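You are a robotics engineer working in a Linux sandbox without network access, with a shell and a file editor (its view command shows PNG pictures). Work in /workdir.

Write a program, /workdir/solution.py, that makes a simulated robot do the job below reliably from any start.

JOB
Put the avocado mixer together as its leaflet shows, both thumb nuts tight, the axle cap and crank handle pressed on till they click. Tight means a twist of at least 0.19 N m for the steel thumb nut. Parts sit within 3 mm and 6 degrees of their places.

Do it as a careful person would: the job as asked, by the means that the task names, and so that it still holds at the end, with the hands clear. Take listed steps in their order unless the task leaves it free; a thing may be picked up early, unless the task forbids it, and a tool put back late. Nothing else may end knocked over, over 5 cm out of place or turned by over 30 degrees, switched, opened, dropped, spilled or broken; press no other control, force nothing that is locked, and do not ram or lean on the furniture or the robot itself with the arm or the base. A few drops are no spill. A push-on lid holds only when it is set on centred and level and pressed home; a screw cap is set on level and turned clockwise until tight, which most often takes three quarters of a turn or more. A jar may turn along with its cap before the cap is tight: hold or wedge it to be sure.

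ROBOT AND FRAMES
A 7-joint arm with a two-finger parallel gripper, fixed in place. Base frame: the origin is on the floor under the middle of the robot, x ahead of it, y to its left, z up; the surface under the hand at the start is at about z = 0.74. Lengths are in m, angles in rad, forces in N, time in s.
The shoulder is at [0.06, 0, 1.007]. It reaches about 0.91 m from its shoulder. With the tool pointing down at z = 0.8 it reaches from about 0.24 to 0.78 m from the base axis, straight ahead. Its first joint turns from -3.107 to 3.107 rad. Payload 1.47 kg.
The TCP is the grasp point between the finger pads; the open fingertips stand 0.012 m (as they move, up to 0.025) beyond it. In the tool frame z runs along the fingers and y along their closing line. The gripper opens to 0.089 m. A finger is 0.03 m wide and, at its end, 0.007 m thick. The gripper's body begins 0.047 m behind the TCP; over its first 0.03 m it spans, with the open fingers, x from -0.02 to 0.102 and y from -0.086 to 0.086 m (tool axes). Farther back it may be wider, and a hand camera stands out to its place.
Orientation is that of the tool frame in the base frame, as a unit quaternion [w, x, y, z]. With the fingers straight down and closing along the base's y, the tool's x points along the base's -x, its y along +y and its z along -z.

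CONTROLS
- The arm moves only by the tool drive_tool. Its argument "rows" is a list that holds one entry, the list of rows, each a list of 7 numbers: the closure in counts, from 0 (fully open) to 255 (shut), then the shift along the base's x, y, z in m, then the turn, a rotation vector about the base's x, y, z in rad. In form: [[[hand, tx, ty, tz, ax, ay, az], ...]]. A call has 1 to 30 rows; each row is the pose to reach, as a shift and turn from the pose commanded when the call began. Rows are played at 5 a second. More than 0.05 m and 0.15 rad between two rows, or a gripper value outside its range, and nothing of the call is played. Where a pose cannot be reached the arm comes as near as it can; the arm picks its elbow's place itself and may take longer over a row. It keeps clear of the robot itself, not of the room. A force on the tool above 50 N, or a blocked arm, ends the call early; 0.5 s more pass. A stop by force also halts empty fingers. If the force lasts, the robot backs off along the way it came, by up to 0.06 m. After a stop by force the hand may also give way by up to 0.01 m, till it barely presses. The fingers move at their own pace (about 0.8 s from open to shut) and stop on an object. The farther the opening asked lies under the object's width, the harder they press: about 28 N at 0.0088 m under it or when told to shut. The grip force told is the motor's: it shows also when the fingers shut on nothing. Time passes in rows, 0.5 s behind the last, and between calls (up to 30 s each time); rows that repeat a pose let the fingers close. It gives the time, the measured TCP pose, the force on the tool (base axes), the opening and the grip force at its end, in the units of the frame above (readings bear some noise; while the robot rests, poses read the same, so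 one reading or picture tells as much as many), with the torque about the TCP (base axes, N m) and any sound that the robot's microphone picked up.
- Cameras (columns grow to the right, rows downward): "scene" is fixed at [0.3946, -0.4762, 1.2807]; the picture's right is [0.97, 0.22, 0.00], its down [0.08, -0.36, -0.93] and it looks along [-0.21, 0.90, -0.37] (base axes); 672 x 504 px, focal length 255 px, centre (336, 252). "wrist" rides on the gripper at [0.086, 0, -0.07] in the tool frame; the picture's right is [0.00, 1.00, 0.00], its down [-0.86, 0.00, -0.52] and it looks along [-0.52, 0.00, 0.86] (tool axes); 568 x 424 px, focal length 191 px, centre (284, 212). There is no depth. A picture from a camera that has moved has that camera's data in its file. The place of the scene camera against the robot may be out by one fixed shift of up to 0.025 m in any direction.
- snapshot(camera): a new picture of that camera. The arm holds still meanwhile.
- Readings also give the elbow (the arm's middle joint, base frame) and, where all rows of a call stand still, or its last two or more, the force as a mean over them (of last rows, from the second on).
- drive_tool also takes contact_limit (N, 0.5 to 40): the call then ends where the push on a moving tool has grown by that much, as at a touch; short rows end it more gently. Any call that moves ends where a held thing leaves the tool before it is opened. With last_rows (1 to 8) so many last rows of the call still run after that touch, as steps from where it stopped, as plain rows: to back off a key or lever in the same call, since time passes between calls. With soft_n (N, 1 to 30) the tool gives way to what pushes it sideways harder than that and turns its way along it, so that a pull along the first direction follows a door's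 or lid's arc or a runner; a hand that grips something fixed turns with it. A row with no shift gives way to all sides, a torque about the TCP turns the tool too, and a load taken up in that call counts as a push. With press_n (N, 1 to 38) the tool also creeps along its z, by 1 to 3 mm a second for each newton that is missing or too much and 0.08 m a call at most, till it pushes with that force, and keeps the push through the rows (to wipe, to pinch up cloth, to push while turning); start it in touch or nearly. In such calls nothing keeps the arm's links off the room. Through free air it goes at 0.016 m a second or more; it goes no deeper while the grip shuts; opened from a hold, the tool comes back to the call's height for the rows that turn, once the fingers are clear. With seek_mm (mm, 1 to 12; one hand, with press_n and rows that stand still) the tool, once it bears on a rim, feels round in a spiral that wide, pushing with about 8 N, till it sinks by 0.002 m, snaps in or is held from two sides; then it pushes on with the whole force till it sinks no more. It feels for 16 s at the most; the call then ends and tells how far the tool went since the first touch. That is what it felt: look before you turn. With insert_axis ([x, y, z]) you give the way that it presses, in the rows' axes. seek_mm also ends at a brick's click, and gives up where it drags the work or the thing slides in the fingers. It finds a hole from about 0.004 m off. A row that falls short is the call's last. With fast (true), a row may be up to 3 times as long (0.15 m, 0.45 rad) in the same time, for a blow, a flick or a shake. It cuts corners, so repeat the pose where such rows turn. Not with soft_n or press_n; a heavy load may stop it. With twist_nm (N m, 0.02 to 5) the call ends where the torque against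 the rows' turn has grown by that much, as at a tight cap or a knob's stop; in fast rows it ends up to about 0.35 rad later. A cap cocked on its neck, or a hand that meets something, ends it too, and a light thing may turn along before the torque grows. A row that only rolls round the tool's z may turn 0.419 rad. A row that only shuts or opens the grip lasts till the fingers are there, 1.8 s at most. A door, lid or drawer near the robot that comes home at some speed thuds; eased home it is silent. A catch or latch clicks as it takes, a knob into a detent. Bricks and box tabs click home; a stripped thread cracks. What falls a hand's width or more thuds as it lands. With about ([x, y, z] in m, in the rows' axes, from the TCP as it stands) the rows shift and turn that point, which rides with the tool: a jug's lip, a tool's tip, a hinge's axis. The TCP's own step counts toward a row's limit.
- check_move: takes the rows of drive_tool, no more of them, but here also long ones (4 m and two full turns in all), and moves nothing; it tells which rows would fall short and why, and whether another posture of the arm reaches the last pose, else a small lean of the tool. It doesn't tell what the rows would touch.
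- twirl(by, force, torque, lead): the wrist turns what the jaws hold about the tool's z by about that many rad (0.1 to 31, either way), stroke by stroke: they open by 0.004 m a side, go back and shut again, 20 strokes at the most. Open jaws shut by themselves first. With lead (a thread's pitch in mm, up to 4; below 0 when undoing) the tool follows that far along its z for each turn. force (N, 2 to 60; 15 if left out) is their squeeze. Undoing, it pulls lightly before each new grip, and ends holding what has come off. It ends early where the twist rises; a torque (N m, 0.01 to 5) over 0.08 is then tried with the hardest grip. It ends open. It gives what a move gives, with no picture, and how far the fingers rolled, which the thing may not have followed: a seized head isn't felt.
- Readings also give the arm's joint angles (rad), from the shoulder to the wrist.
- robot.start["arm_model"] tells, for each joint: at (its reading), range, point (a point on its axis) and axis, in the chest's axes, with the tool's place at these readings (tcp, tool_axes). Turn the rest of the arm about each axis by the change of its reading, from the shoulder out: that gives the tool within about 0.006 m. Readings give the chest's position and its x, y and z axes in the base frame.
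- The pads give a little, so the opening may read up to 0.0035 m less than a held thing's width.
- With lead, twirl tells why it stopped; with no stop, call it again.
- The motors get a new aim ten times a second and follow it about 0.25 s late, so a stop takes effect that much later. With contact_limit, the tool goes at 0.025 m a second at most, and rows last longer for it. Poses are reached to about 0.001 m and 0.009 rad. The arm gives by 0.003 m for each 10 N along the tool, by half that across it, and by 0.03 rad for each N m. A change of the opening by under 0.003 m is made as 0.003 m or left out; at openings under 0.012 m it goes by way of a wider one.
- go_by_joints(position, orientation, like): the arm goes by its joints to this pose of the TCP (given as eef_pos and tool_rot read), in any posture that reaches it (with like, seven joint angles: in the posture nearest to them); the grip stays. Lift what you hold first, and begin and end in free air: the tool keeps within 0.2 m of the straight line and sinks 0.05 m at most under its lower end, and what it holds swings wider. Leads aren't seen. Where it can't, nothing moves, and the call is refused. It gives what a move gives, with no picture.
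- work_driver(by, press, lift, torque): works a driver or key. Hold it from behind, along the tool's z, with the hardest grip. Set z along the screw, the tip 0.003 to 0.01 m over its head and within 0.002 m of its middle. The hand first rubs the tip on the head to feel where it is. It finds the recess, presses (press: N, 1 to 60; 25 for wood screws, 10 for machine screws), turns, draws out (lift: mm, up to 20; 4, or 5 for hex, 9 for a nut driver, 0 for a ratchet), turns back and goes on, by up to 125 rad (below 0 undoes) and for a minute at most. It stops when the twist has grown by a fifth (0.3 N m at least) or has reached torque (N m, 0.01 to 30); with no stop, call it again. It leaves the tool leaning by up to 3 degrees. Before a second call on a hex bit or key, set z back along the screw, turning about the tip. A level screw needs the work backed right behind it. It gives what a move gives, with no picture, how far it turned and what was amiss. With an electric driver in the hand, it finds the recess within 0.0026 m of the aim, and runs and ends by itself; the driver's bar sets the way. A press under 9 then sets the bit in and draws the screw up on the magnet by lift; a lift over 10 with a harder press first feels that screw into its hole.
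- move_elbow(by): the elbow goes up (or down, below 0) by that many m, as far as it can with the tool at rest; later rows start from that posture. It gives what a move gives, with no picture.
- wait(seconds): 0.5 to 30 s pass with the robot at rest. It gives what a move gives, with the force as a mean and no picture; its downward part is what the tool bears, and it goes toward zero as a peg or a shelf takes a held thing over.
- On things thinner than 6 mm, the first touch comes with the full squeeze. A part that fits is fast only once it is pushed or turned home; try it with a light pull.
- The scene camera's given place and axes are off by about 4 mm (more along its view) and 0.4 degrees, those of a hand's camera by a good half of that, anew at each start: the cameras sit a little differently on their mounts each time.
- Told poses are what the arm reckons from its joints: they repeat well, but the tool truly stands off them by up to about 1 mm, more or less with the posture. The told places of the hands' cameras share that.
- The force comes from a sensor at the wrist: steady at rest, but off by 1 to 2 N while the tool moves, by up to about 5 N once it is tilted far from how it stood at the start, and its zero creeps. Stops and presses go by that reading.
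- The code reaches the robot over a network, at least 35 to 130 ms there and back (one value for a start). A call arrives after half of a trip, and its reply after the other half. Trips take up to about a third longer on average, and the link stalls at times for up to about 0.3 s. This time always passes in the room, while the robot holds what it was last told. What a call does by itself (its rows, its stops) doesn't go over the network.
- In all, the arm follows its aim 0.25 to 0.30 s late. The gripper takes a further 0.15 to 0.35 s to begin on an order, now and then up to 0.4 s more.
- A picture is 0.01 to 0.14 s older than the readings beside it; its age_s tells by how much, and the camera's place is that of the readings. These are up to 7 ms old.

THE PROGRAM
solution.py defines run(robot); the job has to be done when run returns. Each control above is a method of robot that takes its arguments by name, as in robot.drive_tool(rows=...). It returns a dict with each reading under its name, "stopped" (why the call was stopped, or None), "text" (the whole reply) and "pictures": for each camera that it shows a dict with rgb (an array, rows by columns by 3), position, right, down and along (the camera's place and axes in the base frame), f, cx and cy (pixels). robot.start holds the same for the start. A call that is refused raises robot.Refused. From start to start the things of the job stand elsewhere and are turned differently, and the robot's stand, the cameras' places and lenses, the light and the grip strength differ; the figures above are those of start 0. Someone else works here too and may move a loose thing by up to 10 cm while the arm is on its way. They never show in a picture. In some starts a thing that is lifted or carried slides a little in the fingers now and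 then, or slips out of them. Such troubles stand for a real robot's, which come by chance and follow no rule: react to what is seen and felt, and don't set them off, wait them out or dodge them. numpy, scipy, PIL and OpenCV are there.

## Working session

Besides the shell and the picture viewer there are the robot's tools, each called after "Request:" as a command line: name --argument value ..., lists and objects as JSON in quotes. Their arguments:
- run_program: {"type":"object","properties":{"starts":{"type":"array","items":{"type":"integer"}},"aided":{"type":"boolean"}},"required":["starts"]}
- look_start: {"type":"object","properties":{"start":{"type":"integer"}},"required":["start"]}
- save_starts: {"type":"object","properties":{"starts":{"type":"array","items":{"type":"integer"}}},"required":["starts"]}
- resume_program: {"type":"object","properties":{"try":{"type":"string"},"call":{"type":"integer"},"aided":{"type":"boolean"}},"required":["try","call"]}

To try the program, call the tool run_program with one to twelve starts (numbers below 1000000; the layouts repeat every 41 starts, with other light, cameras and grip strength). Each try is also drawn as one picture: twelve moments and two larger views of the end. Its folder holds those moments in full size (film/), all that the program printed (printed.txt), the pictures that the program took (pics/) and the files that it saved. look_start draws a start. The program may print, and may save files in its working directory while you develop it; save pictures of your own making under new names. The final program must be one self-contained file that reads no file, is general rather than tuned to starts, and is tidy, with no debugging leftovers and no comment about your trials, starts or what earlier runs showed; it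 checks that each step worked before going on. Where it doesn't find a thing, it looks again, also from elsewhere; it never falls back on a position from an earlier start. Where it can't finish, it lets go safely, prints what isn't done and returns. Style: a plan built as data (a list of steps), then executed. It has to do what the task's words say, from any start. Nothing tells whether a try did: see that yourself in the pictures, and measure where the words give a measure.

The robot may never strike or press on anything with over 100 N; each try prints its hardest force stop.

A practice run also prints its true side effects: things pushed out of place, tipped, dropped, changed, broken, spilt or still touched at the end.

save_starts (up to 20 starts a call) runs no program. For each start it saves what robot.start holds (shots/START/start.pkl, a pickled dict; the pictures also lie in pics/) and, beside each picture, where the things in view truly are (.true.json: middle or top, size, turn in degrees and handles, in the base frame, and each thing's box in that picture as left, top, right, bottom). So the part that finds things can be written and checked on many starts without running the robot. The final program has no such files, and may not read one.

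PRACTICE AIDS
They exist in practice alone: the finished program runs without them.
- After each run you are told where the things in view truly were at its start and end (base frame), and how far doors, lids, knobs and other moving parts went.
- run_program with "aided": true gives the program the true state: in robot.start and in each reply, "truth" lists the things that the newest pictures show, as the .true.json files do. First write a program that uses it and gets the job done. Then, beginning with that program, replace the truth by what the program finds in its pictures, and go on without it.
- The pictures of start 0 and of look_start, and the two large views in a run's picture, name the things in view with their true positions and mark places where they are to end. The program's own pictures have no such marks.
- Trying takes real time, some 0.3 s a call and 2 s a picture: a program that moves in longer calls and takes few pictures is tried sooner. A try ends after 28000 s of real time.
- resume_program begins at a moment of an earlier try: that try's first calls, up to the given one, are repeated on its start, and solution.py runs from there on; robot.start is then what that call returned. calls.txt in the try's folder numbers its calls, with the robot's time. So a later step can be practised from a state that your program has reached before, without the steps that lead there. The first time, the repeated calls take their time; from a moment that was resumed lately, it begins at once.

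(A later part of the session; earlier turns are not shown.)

```bash
cd /workdir/dev; cat src/60_eye.py src/70_grasp.py
```

```text
# ---------------------------------------------------------------- looking

CAMERA = np.array([0.086, 0.0, -0.07])
ANY_HAND = hand_skin(14 * MM, 50 * MM, FULL_OPENING)
SURVEY_HEIGHT = 1.04
SURVEY_RINGS = ((0.42, 90, (62, 34, 6, -22)), (0.63, -90, (-58, -36, -14, 8, 30)))


def first_direction(views):
    """The azimuth at which the views show green things on the blue table."""
    chart = Chart(SHOULDER, 0.9, 0.01)
    green, table = (cv2.blur(chart.shares(views, colour, [TABLE + 0.01])[0], (size, size))
                    for colour, size in (("green", 15), ("table", 41)))
    return azimuth(chart.places().reshape(-1, 3)[np.argmax(green * table)])


class Eye:
    """Takes pictures with the hand camera and keeps the bench true to them."""

    def __init__(self, pilot):
        self.pilot, self.arm, self.bench = pilot, pilot.arm, pilot.bench
        self.correction = Pose()
        self.direction = first_direction([View(picture) for picture in self.arm.robot.start["pictures"].values()])
        self.overview = []

    def shoot(self, with_load=False):
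        screens = [(hand_shape(self.arm.opening), self.arm.here)]
        if self.pilot.part and not with_load:
            screens.append((self.pilot.part.bulk, self.arm.here @ self.pilot.hold))
        return View(self.arm.robot.snapshot(camera="wrist")["pictures"]["wrist"], self.correction, screens)

    def raised(self, tool, relief):
        """The pose, raised till the hand is well clear at any opening."""
        points = np.vstack([tool(self.pilot.loaded(ANY_HAND)), forearm_skin(tool)])
        return tool.shifted(UP * max(0, relief.depth(relief.wide, points) + 13 * MM))

    def viewpoint(self, point, yaw, beyond, height, relief):
        """A tool pose with the camera that high over a point and that far beyond it, or as near to that as can be."""
        for pitch, back in ((0, 0), (14, 0), (28, 0.035), (42, 0.08)):
            tool = pointing_down(np.zeros(3), yaw, pitch * DEG)
            tool = self.raised(tool.shifted(point + (beyond - back) * heading(yaw) + height * UP - tool(CAMERA)), relief)
            if reachable(tool):
                return tool
        return within_reach(self.raised(within_reach(tool), relief))

    def shoot_from(self, tools):
        views = []
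        for tool in tools:
            self.pilot.go(tool)
            self.arm.raise_elbow()
            views.append(self.shoot())
        return views

    def look_at(self, point, height=0.125):
        """Two views of a point, one from above and one aslant."""
        relief, outward = self.bench.relief(), azimuth(point)
        side = np.sign(wrap(lean_of(self.arm.aim)[1] - outward)) or 1
        return self.shoot_from(self.viewpoint(point, outward + way * 35 * DEG, beyond, height, relief)
                               for way, beyond in ((side, 0.055), (-side, 0.0)))

    def look_round(self):
        """Views of the whole table."""
        relief = self.bench.relief()
        self.overview = self.shoot_from(
            within_reach(self.raised(pointing_down(at_height(SHOULDER + r * heading(az), SURVEY_HEIGHT), az + roll * DEG), relief))
            for r, roll, angles in SURVEY_RINGS for az in self.direction + np.array(angles) * DEG)
        self.bench.note_table(self.overview)

    def find_stand(self):
        stand = self.bench.stand
        for direction in (self.direction, 45 * DEG, -45 * DEG, 110 * DEG, -110 * DEG):
            self.direction = direction
            self.look_round()
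            score, pose = self.bench.search(stand, self.overview, SHOULDER + 0.45 * heading(direction), 0.6)
            if score > 0.08:
                break
        else:
            raise Trouble("the stand is nowhere to be seen")
        if abs(wrap(azimuth(pose.p) - self.direction)) > 15 * DEG:
            self.direction = azimuth(pose.p)
            self.look_round()
        self.correction = calibrate([(stand.shape, pose, np.array([4, 4, 0.01, 0.01, 0.01, 2]))], best_views(self.overview, pose.p, 5))
        self.apply_correction(self.overview)
        stand.pose = refine(stand.shape, upright(at_height(pose.p, TABLE), pose.yaw), best_views(self.overview, pose.p, 5), ON_TABLE)

    def apply_correction(self, views):
        for view in views:
            view.pose = view.told @ self.correction

    def take_stock(self):
        """Finds all loose things in the overview and maps the rest."""
        for part in self.bench.known(self.bench.stand):
            if not part.seat:
                part.pose = None
        self.bench.find_missing(self.overview, SHOULDER + 0.45 * heading(self.direction), 0.6)
        self.bench.note_ground(self.overview)

    def calibrate(self):
        """Finds the camera's offset by rolling the hand close over a bar."""
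        bench, stand = self.bench, self.bench.stand
        for bar in (bench.parts["top plate"], bench.parts["gear deck"]):
            if bar.pose:
                relief, outward = bench.relief(), azimuth(bar.middle)
                views = self.shoot_from(self.raised(pointing_down(bar.middle + 0.06 * UP, outward + roll * DEG), relief)
                                        for roll in (-135, -45, 45, 135))
                if self.examine(bar, views):
                    things = [(stand.shape, stand.pose, np.array(ON_TABLE)), (bar.shape, bar.pose, np.array([3, 3, 3, 2, 2, 2]))]
                    self.correction = calibrate(things, views + best_views(self.overview, stand.pose.p, 6))
                    return self.apply_correction(self.overview)

    def examine(self, part, views):
        """Measures a part where it is thought to be. Returns whether it is there."""
        bench, spot = self.bench, part.middle
        others = nearby(bench.screens(part), spot)
        if (part.home or bench.over_stand(spot)) and part.pose.tilt < 10 * DEG:
            levels = [part.pose.p[2]]
            turns = [part.pose.turned(UP * angle * DEG) for angle in (range(-6, 7, 3) if part.period == HALF else [0])]
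            pose = slide(part.shape, turns, views, grid(12 * MM, 1 * MM), others)
        else:
            levels = TABLE + np.array([0, *part.levels]) * MM
            kept = settle(part, part.pose, views, others)
            score, pose = max(bench.search(part, views, spot, 0.025, spots=2), (likeness(part, kept, views, others), kept),
                              key=lambda entry: entry[0])
            log("   search", part.name, "%.2f" % score, pose is kept)  #D
            if score < 0.12 or (score < 0.5 and self.mistaken(part, score, views)):
                return False
        part.pose = measure(part, pose, views, others, levels)
        part.fit = agreement(part.shape, part.pose, views, others)
        return part.fit > 0.27

    def mistaken(self, part, score, views):
        """Whether another loose part fits better where this one is thought to be; that one is then noted there."""
        spot, part.pose = part.middle, None
        for rival in self.bench.parts.values():
            if rival.colour == part.colour and rival.shape is not part.shape and rival.grips and not (rival.seat or rival.home):
                better, pose = self.bench.search(rival, views, spot, 0.015, spots=1)
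                if better > 1.1 * score and np.linalg.norm(pose(rival.shape.middle) - spot) < 0.015:
                    rival.pose, rival.absent = pose, []
                    return True
        return False

    def relocate(self, part, views, centre, reach):
        """Looks for a part round a point; one that came in a holder is first sought by that."""
        bench = self.bench
        part.pose = None
        if part.home and not part.handled:
            holder = bench.parts[part.home[0]]
            for guest in bench.guests(holder):
                guest.pose = None
            score, pose = bench.search(holder, views, centre, reach + 0.05)
            if score > 0.08:
                holder.pose = pose
                bench.fill_holder(holder, views)
        else:
            score, pose = bench.search(part, views, centre, reach)
            part.pose = pose if score > 0.06 else None

    def locate(self, part):
        """Finds the exact pose of a loose part, looking ever more widely if it isn't where it was."""
        for attempt in range(9):
            if attempt in (1, 2) and part.last_seen is not None:
                self.relocate(part, self.look_at(at_height(part.last_seen, TABLE), 0.17 + 0.06 * attempt), part.last_seen, 0.15 * attempt)
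            elif attempt in (4, 7):
                part.absent, part.handled = [], part.handled or attempt == 7
                self.direction += (5 if attempt == 4 else -10) * DEG
                self.look_round()
                self.take_stock()
            elif attempt:
                self.relocate(part, self.overview, SHOULDER + 0.45 * heading(self.direction), 0.6)
            if part.pose:
                spot = part.middle
                if self.examine(part, self.look_at(at_height(spot, part.pose(part.shape.corners)[:, 2].max()))):
                    part.absent, part.last_seen = [], part.middle
                    return
                log("   not at", part.name, spot.round(3), attempt)  #D
                part.pose, part.last_seen = None, spot if attempt == 0 else part.last_seen
                part.absent += [spot] if attempt else []
        raise Trouble("it is nowhere to be seen")

    def still_there(self, part):
        """Whether a new picture shows the part where it was measured."""
        views, others = [self.shoot()], nearby(self.bench.screens(part), part.middle)
        shifts = grid(8 * MM, 0.8 * MM)
        scores = agreement(part.shape, part.pose, views, others, shifts)
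        close = scores[np.linalg.norm(shifts, axis=1) < 2.5 * MM].max()
        log("   there? %.2f of %.2f, fit %.2f" % (close, scores.max(), part.fit), (shifts[scores.argmax()] / MM).round(1))  #D
        return close > max(0.85 * scores.max(), 0.45 * part.fit)

    def check_hold(self):
        """Corrects the pose of the part in the fingers, if a picture shows that it has slid."""
        pilot, tool, view = self.pilot, self.arm.here, self.shoot(with_load=True)
        shape, pivot, believed = pilot.part.shape, pilot.grasp.contact, tool @ pilot.hold
        spread = (1, 2, 0.5, 2, 2, 0.3) if pilot.grasp.grip.wall else (0.7, 0.5, 0.5, 0.3, 1.5, 0.3)
        turns = [believed.turned(tool.R[:, 1] * angle * DEG, believed(pivot)) for angle in range(-16, 17, 2)]
        slid = slide(shape, turns, [view], np.arange(-14, 4)[:, None] * MM * UP)
        kept, slid = (refine(shape, pose, [view], spread, pivot=pivot, axes=tool.R, reaches=(3, 2, 1.5, 1.5)) for pose in (believed, slid))
        scores = [agreement(shape, pose, [view]) for pose in (kept, slid)]
        pose = slid if scores[1] > 1.15 * scores[0] else kept
        log("   hold %.2f %.2f" % tuple(scores), *(((p(pivot) - believed(pivot)) @ tool.R / MM).round(1) for p in (kept, slid)), *((turn_vector(p.R @ believed.R.T) @ tool.R / DEG).round(1) for p in (kept, slid)))  #D
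        if pilot.grasp.grip.wall or np.linalg.norm(pose(shape.corners) - believed(shape.corners), axis=1).max() > 2 * MM:
            pilot.hold = tool.inverse() @ pose
        view.clear &= 1 - view.outline([(pilot.part.bulk, pose)])
        return view

    def stand_fit(self, pose, views):
        fitted = [(part.shape, pose @ part.seat) for part in self.bench.known() if part.seat]
        return agreement(self.bench.stand.shape, pose, views, fitted)

    def stand_stayed(self, view):
        stand = self.bench.stand
        scores = [self.stand_fit(stand.pose.shifted(shift), [view]) for shift in grid(1.5 * MM, 1.5 * MM)]
        log("   stand stayed? %.2f of %.2f" % (max(scores), stand.fit))  #D
        return max(scores) > 0.5 * stand.fit

    def track_stand(self, views, reach=3 * MM):
        """Measures the stand anew, and seeks it farther off if it isn't within reach of where it was."""
        bench, stand = self.bench, self.bench.stand
        fitted = [(part.shape, part.pose) for part in bench.known() if part.seat]
        turns = [stand.pose.turned(UP * angle) for angle in np.linspace(-1, 1, 2 * int(reach / (2 * MM)) + 1) * reach / 0.12]
        pose = refine(stand.shape, slide(stand.shape, turns, views, grid(reach, 1.5 * MM), fitted), views, ON_TABLE, fitted)
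        if self.stand_fit(pose, views) < 0.7 * stand.fit:
            found = matches(stand, views, stand.pose.p, 0.14, {TABLE: bench.searched}, [], 3)
            poses = [upright(at_height(other.p, TABLE), pose.yaw + wrap(other.yaw - pose.yaw, HALF)) for _, other in found]
            pose = max([pose] + [refine(stand.shape, other, views, ON_TABLE) for other in poses], key=lambda p: self.stand_fit(p, views))
        jump = np.linalg.norm(pose(stand.shape.corners) - stand.pose(stand.shape.corners), axis=1).max()
        bench.move_stand(pose if jump > 1.2 * MM or not stand.fit else stand.pose.towards(pose, 0.5))
        stand.fit = self.stand_fit(stand.pose, views)
        log("   stand jump %.1f fit %.2f" % (jump / MM, stand.fit))  #D

    def inspect(self, x=0.0, reach=3 * MM):
        """Looks at the stand, about x along it, and measures it and the parts on it that guide others."""
        bench, stand = self.bench, self.bench.stand
        top = max([TABLE + 0.12] + [part.top[2] for part in bench.known() if part.seat])
        views = self.look_at(at_height(stand.pose(EX * x), top), 0.13)
        self.track_stand(views, reach)
        for part in bench.known():
            if part.seat and part.name in GUIDES:
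                start = upright(stand.pose(part.seat.p), part.pose.yaw)
                spread = (0.7, 0.7, 0.7, 1, 1, 5) if part.name != "gear deck" else (0.7, 0.7, 0.7, 0.5, 0.2, 0.3)
                part.pose = refine(part.shape, start, views, spread, bench.screens(part), pivot=np.zeros(3), reaches=(3, 2, 1.5, 1.5))
        return views

    def seated(self, part, seat, views, short=0.0):
        """Whether the views show a part on its seat, or at most that much short of it. Otherwise it is noted where they show it."""
        others = nearby(self.bench.screens(part), seat.p)
        starts = [slide(part.shape, [seat], views, np.arange(*heights)[:, None] * MM * UP, others) for heights in ((-4, 3), (3, 80))]
        poses = [refine(part.shape, pose, views, (1.5, 1.5, 2, 2, 2, 4 if part.period else 0.01), others) for pose in starts]
        scores = [agreement(part.shape, pose, views, others) for pose in poses]
        best = int(scores[1] > 1.15 * scores[0])
        log("   seated? %.2f %.2f" % tuple(scores), *(((p.p - seat.p) / MM).round(1) for p in poses), "tilt %.1f" % (poses[best].tilt / DEG))  #D
        part.pose, part.fit = poses[best] if scores[best] > 0.22 else None, scores[best]
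        off = poses[best].p - seat.p
        return bool(part.pose) and np.hypot(*off[:2]) < 3 * MM and off[2] < 2.5 * MM + short and part.pose.tilt < 5.5 * DEG


# ---------------------------------------------------------------- choosing grasps

PAD = 15
HIT = 10
MILD = (0, 8, -8, 16, -16, 24, -24)
STEEP = MILD + (34, -34, 45, -45, 55, -55)
ANY_PITCH = STEEP + tuple(sign * pitch for pitch in (40, 50, 70, 90, 110, 125, 135, 145, 180) for sign in (1, -1))
MOST_LEAN = 58 * DEG


@dataclass
class Grasp:
    """A tool pose in a part's frame, and the middle of the contact there. Grasps of one kind differ only in their direction."""
    grip: Grip
    tool: Pose
    contact: np.ndarray
    kind: tuple

    @property
    def width(self):
        return self.grip.width * MM

    @property
    def opened(self):
        return min(self.width + 12 * MM, FULL_OPENING)

    @property
    def eased(self):
        return max(self.width + 7 * MM, 14 * MM)


def cheapest(options, surcharge, enough):
    """Of (cost, option) pairs, the (total, result) with the least total. surcharge gives an option's
    further cost and its result; it is called for the cheap ones first, until enough of them were possible."""
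    best, possible = (np.inf, None), 0
    for cost, option in sorted(options, key=lambda entry: entry[0]):
        if cost >= best[0] or possible >= enough:
            break
        extra, result = surcharge(option)
        possible += extra < np.inf
        if cost + extra < best[0]:
            best = cost + extra, result
    return best


def pad_places(grip, pitch):
    """Ways to lay the pads on a grip's line at that pitch: (cost, z at which the line meets the pads' end,
    place along that end, z of the contact's middle)."""
    low, high = grip.span
    way = np.sign(np.cos(pitch))
    drift = way * np.sin(pitch)
    for depth, along in itertools.product((0, 1.5, 4, 8, -4), (0, 7, -7, 13, -13)):
        first, last = max(0, -depth), min((PAD - np.sign(drift) * along) / max(abs(drift), 1e-9), high - low - depth)
        middle = (first + last) / 2
        aside = abs(along + drift * middle)
        if last - first >= 4 and aside < 11.5 and (depth >= 0 or not grip.wall):
            z = low + depth if way > 0 else high - depth
            yield 5 / (last - first) - 5 / (high - low) + (aside / PAD) ** 2 + 0.03 * abs(depth), z, along, z + way * middle


def grasps(part, grips, pitches):
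    """(cost, grasp) for the ways to take a part with the fingers closing about level."""
    for grip, pitch in itertools.product(grips, np.array(pitches) * DEG):
        frame, places = Pose(R=lying(grip.roll, 0)), list(pad_places(grip, pitch))
        up = (part.pose @ frame).R[2]
        level = bearing(up) + 90 * DEG if grip.closings == ALL_ROUND and np.hypot(*up[:2]) > 0.05 else 0
        for closing in np.array(grip.closings) * DEG + level:
            tool = pointing_down(np.zeros(3), closing + 90 * DEG, pitch).turned(grip.wall * DEG * unit(np.cross(UP, [*grip.at, 0])))
            if abs(tool.R[:, 1] @ up) < np.sin((32 if grip.closings == FLATS else 12) * DEG) and tool.axis @ up < -np.cos(MOST_LEAN):
                for cost, z, along, middle in places:
                    tip = np.array([along * MM, 0, fingertip(grip.width * MM)])
                    pose = frame @ tool.shifted(np.array([*grip.at, z]) * MM - tool.R @ tip)
                    kind = tuple(np.round(pose.inverse()([UP, -UP]).ravel(), 4))
                    cost += min(abs(pitch) / (12 * DEG), 3) + 2 * (tool.axis @ up + 1) + (0 if grip.wall else abs(grip.at[0]) / 20)
                    yield cost, Grasp(grip, pose, frame(np.array([*grip.at, middle]) * MM), kind)


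def fingers_pass(part, grasp):
    """Whether the fingers get straight down to a grasp without meeting the part itself."""
    if grasp.grip.wall:
        return True
    fingers = grasp.tool(finger_skin(grasp.opened))
    points = np.vstack([grasp.tool(finger_skin(grasp.width + 4 * MM))] + [fingers + part.pose.R[2] * h * MM for h in (5, 11, 18, 26, 35)])
    points = points[np.linalg.norm(points - part.shape.middle, axis=1) < part.shape.size + 2 * MM]
    return not len(points) or part.shape.distance(points).min() > 0.9 * MM


def awkwardness(tool, skin, relief, lift):
    """What speaks against a tool pose from which the hand has to rise by lift; infinite if it is ruled out."""
    if not (reachable(tool) and reachable(tool.shifted(UP * lift))):
        return np.inf
    crowding = relief.crowding(np.vstack([tool(skin), forearm_skin(tool)]) - UP * MM)
    strain = float(ramp(stretch(tool.shifted(UP * lift)), ARM_REACH - 0.02, ARM_REACH) + 3 * ramp(stretch(tool), 0.3, 0.17)
                   + 2 * ramp(abs(wrist_turn(tool)), 2.0, WRIST_RANGE))
    return crowding + strain + 0.1 * abs(wrist_turn(tool)) if crowding < HIT else np.inf


class Planner:
    """Finds a grasp that suits a part both where it lies and where it is to go."""

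    def __init__(self, bench):
        self.bench = bench

    def plan(self, part, grips, pitches, places, lift, any_turn):
        """The best (grasp, tool pose at the destination), or None. places(grasp) lists (cost, tool pose) there.
        any_turn: it doesn't matter how the part is turned about its axis there."""
        relief, known = self.bench.relief(part), {}

        def surcharge(grasp):
            tool = part.pose @ grasp.tool
            if not reachable(tool) or (any_turn and known.get(grasp.kind, (0,))[0] == np.inf):
                return np.inf, None
            cost = awkwardness(tool, hand_skin(grasp.width, grasp.opened), relief, 0.035)
            if cost == np.inf or not fingers_pass(part, grasp):
                return np.inf, None
            cost += sum(3 for failed in part.failed if tool.angle_to(failed) < 25 * DEG)
            if not (any_turn and grasp.kind in known):
                skin = hand_skin(grasp.width, grasp.eased)
                known[grasp.kind] = cheapest(places(grasp), lambda there: (awkwardness(there, skin, relief, lift), there), 30)
            return cost + known[grasp.kind][0], (grasp, known[grasp.kind][1])

        best = cheapest(grasps(part, grips, pitches), surcharge, 60)
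        log("   plan", part.name, len(pitches), "%.1f" % best[0], *(["pitch %.0f" % (np.arctan2(best[1][0].tool.R[2, 0], -best[1][0].tool.R[2, 2]) / DEG), best[1][0].grip.width, (best[1][0].contact / MM).round(1), "roll %.0f %.0f" % (wrist_turn(part.pose @ best[1][0].tool) / DEG, wrist_turn(best[1][1]) / DEG)] if best[1] else []))  #D
        return best[1]

    def to_seat(self, part, seat, entry, pitches):
        """A plan to bring a part straight down on its seat, turned any way that its symmetry allows."""
        relief, skin = self.bench.relief(part), seat(part.bulk.skin)
        inward = -heading(azimuth(seat.p))
        lift = max(entry, *(relief.depth(relief.exact, skin + inward * gap) for gap in (0.02, 0.04, 0.06))) + 10 * MM
        seats = [seat @ upright(np.zeros(3), yaw) for yaw in np.arange(0, FULL - 0.01, part.period or 15 * DEG)]
        return self.plan(part, part.grips, pitches, lambda grasp: [(0, turned @ grasp.tool) for turned in seats], lift, not part.period)

    def free_spots(self, part, near):
        """Bare spots within easy reach, in various turns, on which a part can be set down: (cost, further cost
        of taking it up again aslant if it lies with its top along the spot's x, pose of the spot)."""
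        room, places, relief = self.bench.room(part), WORLD.places(), self.bench.relief(part)
        spare = room - np.linalg.norm((part.bulk.corners - part.bulk.middle)[:, :2], axis=1).max()
        reach = np.linalg.norm((places - SHOULDER)[..., :2], axis=-1)
        cost = 3 * np.linalg.norm(places - flat(near), axis=-1) + 2 * ramp(spare, 0.06, 0.005) + 2 * ramp(reach, 0.6, 0.68)
        cost[(spare < 5 * MM) | (reach < 0.36) | (reach > 0.68)] = np.inf
        aslant, skin, spots = pointing_down((0.02, 0, 0.03), HALF, 54 * DEG), hand_skin(40 * MM), []
        while len(spots) < 7 * 12 and cost.min() < np.inf:
            cell = np.unravel_index(np.argmin(cost), cost.shape)
            for yaw in np.arange(12) * 30 * DEG:
                spot = upright(at_height(places[cell], TABLE), yaw)
                spots.append((float(cost[cell]), min(awkwardness(spot @ aslant, skin, relief, 0.035), 20), spot))
            cost[WORLD.around(places[cell], 0.06)] = np.inf
        return spots

    @staticmethod
    def rests_on(part, grasp, spots, rest):
        """(cost, tool pose) for setting a grasped part on these spots in that way of lying, from a little height if need be."""
        turns = [lying(*rest)] if part.period > HEX else [turn(grasp.tool.R[:, 1] * sign * rest[1] * DEG) for sign in (1, -1)]
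        pose = Pose(R=min(turns, key=lambda rotation: rotation[2] @ grasp.tool.axis))
        standing = pose.tilt < 25 * DEG
        pose = pose.turned(UP * (0 if standing else -bearing(pose.axis)))
        tool = pose.shifted(-at_height(pose(part.shape.middle), pose(part.shape.corners)[:, 2].min())) @ grasp.tool
        drop = max(0, 1.5 * MM - tool(hand_skin(grasp.width, grasp.opened))[:, 2].min())
        if drop > (7 if standing else 13) * MM or tool.axis[2] > -np.cos(MOST_LEAN) or abs(tool.R[2, 1]) > 0.35:
            return []
        return [(cost + 0.5 * drop / MM + (0 if standing else again), spot @ tool.shifted(UP * drop)) for cost, again, spot in spots]

    def to_table(self, part):
        """A plan to set a part down within easy reach, as upright as one move can make it."""
        spots = self.free_spots(part, part.middle)
        for rest in sorted(part.rests, key=lambda angles: np.hypot(*angles)):
            plan = self.plan(part, [*part.grips, *part.spare], ANY_PITCH,
                             lambda grasp: self.rests_on(part, grasp, spots, rest), 0.04, part.period <= HEX)
            if plan:
                return plan

    def out_of_hand(self, part, grasp, near):
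        """A tool pose in which the part in the fingers can be set down, or None."""
        relief, skin, spots = self.bench.relief(), hand_skin(grasp.width, grasp.opened), self.free_spots(part, near)
        places = [(cost + np.hypot(*rest) / 20, tool) for rest in part.rests for cost, tool in self.rests_on(part, grasp, spots, rest)]
        return cheapest(places, lambda tool: (awkwardness(tool, skin, relief, 0.04), tool), 30)[1]

    def to_press(self, point, opening):
        """A tool pose with the fingertips on a point, or None."""
        relief, skin, options = self.bench.relief(), hand_skin(opening), []
        for roll, pitch in itertools.product(range(-120, 121, 15), (0, 10, 20, 30)):
            tool = pointing_down(np.zeros(3), azimuth(point) + roll * DEG, pitch * DEG)
            options.append((pitch / 4, tool.shifted(point - tool((-PAD * MM if pitch else 0, 0, fingertip(opening))))))
        return cheapest(options, lambda tool: (awkwardness(tool.shifted(UP * 3 * MM), skin, relief, 0.03), tool), 40)[1]

    def to_screw(self, nut):
        """The first tool pose and the angle of the longest clockwise stroke that there is room for, or None."""
        relief, grip, strokes = self.bench.relief(nut), nut.grips[0], []
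        skin, seat = hand_skin(grip.width * MM, (grip.width + 7) * MM), self.bench.stand.pose(nut.seat.p)
        for pitch in (0, 10, 20, 28, 36):
            tool = pointing_down(np.zeros(3), 0, pitch * DEG)
            tool = tool.shifted(UP * 4.5 * MM - tool((-min(pitch / 2.5, 11) * MM, 0, fingertip(grip.width * MM))))
            tool = tool.shifted(UP * (4.5 * MM - tool(finger_skin(grip.width * MM))[:, 2].min()))
            tools = [upright(seat, azimuth(seat) + roll * DEG) @ tool for roll in range(130, -131, -5)]
            free = [reachable(pose.shifted(UP * 0.02)) and relief.depth(relief.near, pose(skin)) < 0 for pose in tools]
            for clear, run in itertools.groupby(range(len(tools)), free.__getitem__):
                run = list(run)
                if clear and len(run) > 6:
                    strokes.append((min(len(run), 16) - pitch / 4 + len(run) / 100, tools[run[0]], (len(run) - 1) * 5 * DEG))
        return max(strokes, key=lambda stroke: stroke[0])[1:] if strokes else None


# ---------------------------------------------------------------- bringing the stand within reach

EASY_REACH = 0.64
TRAIL = 0.17
PULL = 0.02


def post_of(pose, side):
    return pose(side * POST * MM * EX)


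def overreach(pose):
    return max(0, *(radius(post_of(pose, side)) - EASY_REACH for side in (1, -1)))


def trailed(pose, side, shift):
    """The stand's pose after a short pull at one of its posts, which it follows like a trailer."""
    axis = unit(TRAIL * side * pose.R[:, 0] + shift)
    return upright(post_of(pose, side) + shift - POST * MM * axis, bearing(side * axis))


def plan_pulls(bench):
    """The (side, direction) of the pulls that bring both posts as near as the room on the table allows."""
    start, room = bench.stand.pose, bench.room(bench.stand)
    outline = along_ring(bench.stand.shape.blocks[0].low, 8 * MM)[0]
    least = min(12 * MM, WORLD.read(room, start(outline)).min())
    beam = [(overreach(start), 0, start, [])]
    best = (overreach(start) - 8 * MM, [])
    for _ in range(16):
        grown = {}
        for (_, effort, pose, moves), side, angle in itertools.product(beam, (1, -1), np.arange(12) * 30 * DEG):
            new = trailed(pose, side, PULL * heading(angle))
            if radius(post_of(pose, side)) < 0.79 and WORLD.read(room, new(outline)).min() >= least:
                same = moves and moves[-1][0] == side and abs(wrap(moves[-1][1] - angle)) < 40 * DEG
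                spent = effort + (1 if same else 4) * MM
                entry = (overreach(new) + spent, spent, new, moves + [(side, angle)])
                key = (*np.round(new.p[:2] / 0.012), round(new.yaw / (5 * DEG)))
                grown[key] = min(grown.get(key, entry), entry, key=lambda option: option[0])
        beam = sorted(grown.values(), key=lambda option: option[0])[:50]
        if beam and beam[0][0] < best[0]:
            best = beam[0][0], beam[0][3]
    return best[1]


def pulling_pose(bench, side, shift):
    """A tool pose that holds a post for a pull, with the pads across the pull where the reach allows; or None."""
    post, relief, skin = post_of(bench.stand.pose, side), bench.relief(), hand_skin(30 * MM)
    options = []
    for roll, pitch in itertools.product(range(-105, 106, 15), (0, 10, 20, 30, 38)):
        tool = pointing_down(np.zeros(3), azimuth(post) + roll * DEG, pitch * DEG)
        tool = tool.shifted(post + UP * 0.13 - tool((-pitch / 3.5 * MM, 0, fingertip(8 * MM))))
        options.append((pitch / 15 + 2 * abs(heading(azimuth(post) + roll * DEG) @ unit(shift)), tool))
    return cheapest(options, lambda tool: (awkwardness(tool, skin, relief, 0.065) if reachable(tool.shifted(shift + UP * 0.065))
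                                           else np.inf, tool), 40)[1]
```

```bash
cd /workdir/dev; cat src/80_skills.py src/90_plan.py
```

```text
# ---------------------------------------------------------------- doing the steps

SEATED = 1.5 * MM
THREAD = 1.1 * MM
SNUG, TIGHT = 0.11, 0.23


@dataclass
class Step:
    """A part goes straight down to a place (mm) on another. It first meets that part entry mm above the place.
    yaw: its turn (deg) on the stand; keyed: it has to match the hexagon that it goes on.
    finish: the Fitter's method that brings it home, from up to short mm above its place."""
    part: str
    onto: str
    place: tuple
    entry: float
    yaw: float = 0
    keyed: bool = False
    finish: str = None
    short: float = 0


class Fitter:
    """Carries out the steps."""

    def __init__(self, robot):
        self.arm, self.bench = Arm(robot), Bench()
        self.pilot, self.planner = Pilot(self.arm, self.bench), Planner(self.bench)
        self.eye = Eye(self.pilot)
        self.clicks = 0

    def prepare(self):
        """Finds everything and brings the stand within reach, with its crank end to the robot."""
        arm, eye, stand = self.arm, self.eye, self.bench.stand
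        arm.move(Pose(at_height(arm.aim.p, max(arm.aim.p[2], SURVEY_HEIGHT)), arm.aim.R))
        arm.unwind()
        eye.find_stand()
        eye.take_stock()
        eye.calibrate()
        eye.inspect(reach=8 * MM)
        for _ in range(9):
            pulls = plan_pulls(self.bench) if overreach(stand.pose) > 15 * MM else []
            log("pulls", "%.0f" % (overreach(stand.pose) / MM), [(side, round(angle / DEG)) for side, angle in pulls])  #D
            if not (pulls and self.drag(pulls)):
                break
        if abs(wrap(stand.pose.yaw - azimuth(stand.pose.p) + 150 * DEG)) > 90 * DEG:
            stand.pose = stand.pose.turned(UP * HALF)

    def drag(self, pulls):
        """Makes the first few pulls at the stand. Returns whether a post could be held for them."""
        arm, stand, (side, first) = self.arm, self.bench.stand, pulls[0]
        shifts = [PULL * heading(angle) for _, angle in
                  itertools.takewhile(lambda pull: pull[0] == side and abs(wrap(pull[1] - first)) < 70 * DEG, pulls[:3])]
        tool = pulling_pose(self.bench, side, sum(shifts))
        if not tool:
            return False
        arm.order_opening(30 * MM)
        self.pilot.go_over(tool)
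        if self.pilot.descend(tool, 5):
            arm.set_opening(0)
            zero, start = arm.rest(), arm.here.p
            path = [tool.shifted(shift) for shift in np.cumsum(shifts, 0)]
            arm.touch(path[-1], 20, path[:-1])
            log("   dragged", arm.force.round(1), arm.reply["ft_torque"], arm.stop[:40], "w %.1f" % (arm.opening / MM))  #D
            arm.push(0, zero)
            log("   DRAG", side, stand.pose.p[:2].round(4), "%.1f" % (stand.pose.yaw / DEG), (arm.here.p - start)[:2].round(4), "tool %.0f" % (lean_of(tool)[1] / DEG))  #D
            for _ in range(4):
                stand.pose = trailed(stand.pose, side, flat(arm.here.p - start) / 4)
            arm.set_opening(30 * MM)
        arm.lift(0.065)
        self.eye.inspect(reach=20 * MM)
        log("   DRAGGED", stand.pose.p[:2].round(4), "%.1f" % (stand.pose.yaw / DEG))  #D
        return True

    def pick(self, part, grasp):
        arm, pilot, tool = self.arm, self.pilot, part.pose @ grasp.tool
        arm.order_opening(grasp.opened)
        pilot.go_over(tool)
        if not self.eye.still_there(part):
            raise Trouble("it has been moved")
        part.failed.append(tool)
        if not pilot.descend(tool, 5) and np.linalg.norm(arm.here.p - tool.p) > 2.5 * MM:
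            raise Trouble("the fingers met something on their way down")
        miss = (tool.p - arm.here.p) @ tool.R * (1, 0, 1)
        arm.set_opening(0)
        log("   picked w %.1f" % (arm.opening / MM), (miss / MM).round(1), arm.force.round(1))  #D
        if not max(grasp.width - 4 * MM, 2 * MM) < arm.opening < grasp.width + 3 * MM:
            arm.set_opening(grasp.opened)
            raise Trouble("the fingers did not close on it as they should")
        pilot.carry(part, grasp, grasp.tool.inverse().shifted(miss))
        part.pose, part.handled = None, True
        if not arm.lift(0.028):
            raise Trouble("it does not come up")
        part.failed.pop()

    def let_go(self, opening):
        """Opens the fingers, and notes the part where it was."""
        part = self.pilot.part
        part.pose = self.arm.here @ self.pilot.hold
        part.last_seen = part.middle
        self.pilot.carry(None)
        self.arm.set_opening(opening)

    def put_down(self, tool):
        """Sets the part in the fingers on the table, with the tool in that pose or higher."""
        grasp = self.pilot.grasp
        self.pilot.go_over(tool)
        self.pilot.descend(tool.shifted(-UP * 0.7 * MM), 4)
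        self.let_go(grasp.opened)
        self.arm.lift(0.03)

    def fetch(self, part, step):
        """Picks a part up for its step, first setting it upright or nearer if need be. Returns the turn that it will have on its seat."""
        for moves in range(5):
            self.eye.locate(part)
            seat = self.seat_for(step)[0]
            plan = self.planner.to_seat(part, seat, step.entry * MM, MILD)
            if not plan and (part.home or (moves and part.pose.tilt < 25 * DEG)):
                plan = self.planner.to_seat(part, seat, step.entry * MM, STEEP)
            detour = None if plan or part.home else self.planner.to_table(part)
            plan = plan or detour or self.planner.to_seat(part, seat, step.entry * MM, STEEP)
            if not plan:
                break
            grasp, tool = plan
            self.pick(part, grasp)
            if not detour:
                return wrap((tool @ grasp.tool.inverse()).yaw - seat.yaw)
            self.put_down(tool)
        raise Trouble("there is no way to take it to its place")

    def seat_for(self, step, spin=0.0):
        """A part's pose on its seat, and how far to the side of that its way down begins."""
        stand, onto, place = self.bench.stand, self.bench.parts[step.onto], np.array(step.place) * MM
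        point = at_height(onto.pose(place), stand.pose((onto.seat or Pose())(place))[2])
        yaw = stand.pose.yaw + step.yaw * DEG
        yaw += wrap(onto.pose.yaw - yaw, HEX) if step.keyed else 0
        return upright(point, yaw + spin), flat(onto.pose.axis) * step.entry * MM

    def bring(self, step, spin):
        """Takes the part in the fingers over its seat and lowers it. Returns how high it is left, or None if it met nothing."""
        pilot, eye = self.pilot, self.eye
        for look in range(2):
            seat, lead = self.seat_for(step, spin)
            pilot.go_over((seat @ pilot.hold.inverse()).shifted(lead + UP * (step.entry + 6) * MM))
            if eye.stand_stayed(eye.check_hold()) or look:
                break
            eye.inspect()
        return self.lower(step, seat @ pilot.hold.inverse(), lead)

    def lower(self, step, goal, lead):
        arm, entry = self.arm, step.entry * MM

        def gap():
            return arm.here.p[2] - goal.p[2]

        def sink():
            return arm.touch(arm.aim.shifted(-UP * (gap() + 6 * MM)), 6)

        self.pilot.descend(goal.shifted(lead + UP * (entry + 5 * MM)), 6)
        zero = arm.rest()
        missed = arm.touch(goal.shifted(-UP * 6 * MM), 6, [goal.shifted(lead + UP * max(entry - 3 * MM, 0))])
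        remedies = ["twist", "seek"] if step.keyed else ["seek"]
        for _ in range(12):
            log("   gap %.1f" % (gap() / MM), ((arm.here.p - goal.p)[:2] / MM).round(1), (arm.force - zero).round(1), "clicks", arm.clicks)  #D
            if missed or gap() < SEATED + step.short * MM:
                break
            before = gap()
            for _ in range(2):
                arm.push(10, zero)
            if before - gap() < 0.8 * MM:
                if not remedies:
                    break
                getattr(self, remedies.pop(0))(zero)
            missed = gap() > SEATED + step.short * MM and sink()
        if np.linalg.norm(arm.force - zero) > 3:
            arm.push(1, zero)
        return None if missed else gap()

    def twist(self, zero):
        """Tries the part at other turns about its axis till it drops on its hexagon."""
        arm = self.arm
        arm.push(0, zero)
        start, axis = arm.aim, (arm.here @ self.pilot.hold).p
        for angle in (7, -7, 14, -14, 21, -21, 28, -28, 0):
            turned = start.turned(UP * angle * DEG, axis)
            if reachable(turned):
                arm.play(line(arm.aim, arm.aim.shifted(UP * 2 * MM)) + line(arm.aim.shifted(UP * 2 * MM), turned.shifted(UP * 2 * MM)))
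                arm.touch(turned.shifted(-UP * 5 * MM), 6)
                log("   twist", angle, "%.1f" % ((arm.here.p[2] - start.p[2]) / MM))  #D
                if arm.here.p[2] < start.p[2] - 2.2 * MM:
                    return

    def seek(self, zero):
        self.arm.push(3, zero)
        self.arm.play([self.arm.aim] * 5, press_n=10, seek_mm=4, insert_axis=[0, 0, -1])
        log("   seek", self.arm.stop[:70])  #D
        self.arm.push(3, zero)

    def press(self, part, opening, clicks=None):
        """Presses a part down with the fingertips till it is home or, if a count is given, clicks once more."""
        arm, home = self.arm, self.bench.stand.pose(part.seat(part.shape.peak))
        arm.lift(0.02)
        tool = self.planner.to_press(at_height(home, part.top[2]), opening)
        if not tool:
            raise Trouble("there is no room to press it home")
        arm.set_opening(opening)
        self.pilot.go_over(tool)
        self.pilot.descend(tool.shifted(UP * 5 * MM), 6)
        zero, force, done = arm.rest(), 14, False
        arm.touch(tool.shifted(-UP * 15 * MM), 5)
        for _ in range(30):
            before = arm.here.p[2]
            arm.push(force, zero)
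            gap = arm.here.p[2] - tool.p[2] + part.top[2] - home[2]
            log("   press", force, "gap %.1f" % (gap / MM), (arm.force - zero).round(1), "clicks", arm.clicks)  #D
            stalled = before - arm.here.p[2] < 0.4 * MM and (arm.force - zero)[2] > force - 4
            done = arm.clicks > clicks if clicks is not None else stalled and gap < 0.3 * MM
            if done or (stalled and force > 40):
                break
            force += 7 * stalled
        arm.push(0, zero)
        part.pose = self.bench.stand.pose @ part.seat
        return done

    def press_in(self, part):
        self.press(part, 13.5 * MM)

    def click_on(self, part):
        if self.arm.clicks == self.clicks and not self.press(part, 0, self.clicks):
            raise Trouble("it did not click")

    def screw_on(self, nut):
        """Turns a nut down in strokes, each as long as there is room for, and tightens it."""
        arm, stroke = self.arm, self.planner.to_screw(nut)
        if not stroke:
            raise Trouble("there is no room to turn it")
        (start, angle), axis = stroke, self.bench.stand.pose(nut.seat.p)
        opened, swing = (nut.grips[0].width + 7) * MM, 0.35 if start.axis[2] < -0.999 else 0.14
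        log("   stroke %.0f from %.0f lean %.0f" % (angle / DEG, wrist_turn(start) / DEG, 180 - start.tilt / DEG))  #D

        def strokes(first, last, step, sink=0.0):
            angles = np.linspace(first, last, int(np.ceil(abs(last - first) / step)) + 1)[1:]
            return [start.turned(-UP * a, axis).shifted(-UP * sink * (0.6 + a / FULL)) for a in angles]

        def grip():
            arm.set_opening(0)
            if arm.opening < 22 * MM:
                raise Trouble("it is not on its post")

        def go_back(gone):
            arm.set_opening(opened)
            arm.follow(strokes(max(gone, 0.01), 0, swing))

        def run_down():
            """A quick stroke. Returns whether the torque stopped it."""
            grip()
            arm.play(strokes(0, angle, swing, THREAD), twist_nm=SNUG)
            gone, stopped = wrap(lean_of(start)[1] - lean_of(arm.aim)[1] - angle / 2) + angle / 2, "torque" in arm.stop
            log("   turn %.0f" % (gone / DEG), stopped, arm.torque[2], arm.force.round(1))  #D
            go_back(gone)
            return stopped

        def tighten():
            """A slow stroke, in which the fingers slip in the end. Returns the torque that the nut bore before that."""
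            by, zero, torques = min(angle, 56 * DEG), arm.torque[2], []
            grip()
            for pose in strokes(0, by, 7 * DEG, THREAD):
                arm.play([pose])
                torques.append(arm.torque[2] - zero)
            log("   tighten", zero, np.round(torques, 2))  #D
            go_back(by)
            return max(torques[:-2])

        arm.lift(0.015)
        self.pilot.go_over(start)
        if not self.pilot.descend(start, 5):
            raise Trouble("the fingers met something beside it")
        zero = arm.rest()
        grip()
        centring = flat(arm.rest() - zero) / SIDE_STIFFNESS
        start, axis = start.shifted(centring), axis + centring
        for _ in range(int(9 * FULL / angle)):
            if run_down() and any(tighten() > TIGHT for _ in range(2)):
                nut.pose = self.bench.stand.pose @ nut.seat
                return
        raise Trouble("it does not get tight")

    def place(self, part, step):
        """Takes a part to its seat and lets it go there; one that sticks is lifted off and tried again."""
        spin = self.fetch(part, step)
        for last in (False, False, True):
            self.clicks = self.arm.clicks
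            gap = self.bring(step, spin)
            if gap is not None and gap < max(SEATED + step.short * MM, last * (step.entry - 5) * MM):
                self.let_go(self.pilot.grasp.eased)
                part.seat = self.bench.stand.pose.inverse() @ upright(self.seat_for(step)[0].p, part.pose.yaw)
                return
            self.arm.lift((step.entry + 8) * MM - (gap or 0))
            self.eye.inspect(self.bench.stand.pose.inverse()(self.seat_for(step)[0].p)[0], 5 * MM)
        raise Trouble("it does not go on")

    def sits(self, part, seat, short=0.0):
        """Looks whether a part is on a seat, given in the stand's frame, and notes the outcome."""
        stand = self.bench.stand
        views = self.eye.inspect(0.7 * seat.p[0])
        guide = part.seat and part.name in GUIDES and part.pose
        pose = upright(stand.pose(seat.p), (guide or stand.pose @ seat).yaw)
        part.seat = seat if self.eye.seated(part, pose, views, short) else None
        if part.seat:
            part.pose = guide or pose
        return bool(part.seat)

    def fit(self, step):
        """Does one step and checks it. A part that was lost over the stand may have fallen into place."""
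        part, stand = self.bench.parts[step.part], self.bench.stand
        if not part.pose and part.last_seen is not None and self.bench.over_stand(part.last_seen):
            self.clicks = self.arm.clicks
            self.sits(part, stand.pose.inverse() @ self.seat_for(step)[0], step.short * MM)
        if not part.seat:
            self.place(part, step)
        if step.finish:
            getattr(self, step.finish)(part)
        self.arm.lift(0.025)
        if not self.sits(part, part.seat):
            raise Trouble("it does not sit in its place")

    def recover(self):
        """Frees the hand after a trouble: a part that is still held is set down on a bare spot."""
        arm, pilot, part = self.arm, self.pilot, self.pilot.part
        if part and not arm.held_width:
            part.last_seen = (arm.here @ pilot.hold)(part.shape.middle)
            if np.linalg.norm(flat(part.last_seen - pilot.source(part.shape.middle))) < 0.02:
                part.pose = pilot.source
            pilot.carry(None)
        elif part:
            arm.lift(0.02)
            tool = self.planner.out_of_hand(part, pilot.grasp, arm.here.p)
            if tool:
                self.put_down(tool)
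        arm.lift(0.02)

    def withdraw(self):
        """Takes the empty hand up and back from the mixer."""
        arm = self.arm
        if self.pilot.part:
            raise Trouble("a part is still in the fingers")
        outward = azimuth(arm.aim.p)
        self.pilot.go(pointing_down(at_height(SHOULDER + 0.38 * heading(outward), SURVEY_HEIGHT), outward))


# ---------------------------------------------------------------- the leaflet

PLAN = [
    Step("bowl", "stand", (0, 0, 10), 4),
    Step("paddle", "stand", (0, 0, 14), 18),
    Step("splash guard", "paddle", (0, 0, 66), 74),
    Step("gear deck", "stand", (0, 0, 112), 70),
    Step("bushing", "paddle", (0, 0, 100), 40, finish="press_in", short=7.5),
    Step("short axle", "gear deck", (32, 0, 2), 10),
    Step("crank axle", "gear deck", (64, 0, 1.5), 10),
    Step("small gear", "paddle", (0, 0, 118), 22, keyed=True),
    Step("double gear", "short axle", (0, 0, 10), 43),
    Step("drive gear", "crank axle", (0, 0, 10.5), 81, keyed=True),
    Step("first sleeve", "stand", (-POST, 0, 124), 58),
    Step("second sleeve", "stand", (POST, 0, 124), 58),
    Step("top plate", "stand", (0, 0, 162), 43),
    Step("first nut", "stand", (-POST, 0, 168), 14, finish="screw_on", short=7),
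    Step("second nut", "stand", (POST, 0, 168), 14, finish="screw_on", short=7),
    Step("crank arm", "crank axle", (0, 0, 54.5), 37, yaw=180, keyed=True),
    Step("handle", "crank arm", (52, 0, 25.5), 16.5, finish="click_on", short=6),
    Step("cap", "crank axle", (0, 0, 80.5), 10.5, finish="click_on", short=4),
]
TRIES = 5


def attempt(fitter, action, *arguments):
    """Tries an action a few times, freeing the hand after each trouble. Returns the last trouble, or None."""
    for _ in range(TRIES):
        try:
            return action(*arguments)
        except (Trouble, fitter.arm.robot.Refused) as error:
            trouble = error
            log("  TROUBLE", error)  #D
        for _ in range(2):
            try:
                fitter.recover()
                break
            except (Trouble, fitter.arm.robot.Refused):
                log("  TROUBLE in recover")  #D
                continue
    return trouble


def run(robot):
    fitter = Fitter(robot)
    left = list(PLAN)
    trouble = None if dev_resume(fitter, left) else attempt(fitter, fitter.prepare)  #D
    trouble = attempt(fitter, fitter.prepare)  #F
    while left and not trouble:
        dev_step(fitter, left)  #D
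        trouble = attempt(fitter, fitter.fit, left[0])
        if not trouble:
            left.pop(0)
    attempt(fitter, fitter.withdraw)
    dev_end(fitter)  #D
    if left:
        print(f"Stopped at the {left[0].part}: {trouble}. Not fitted: {', '.join(step.part for step in left)}.")
    else:
        print("The mixer is put together.")
```

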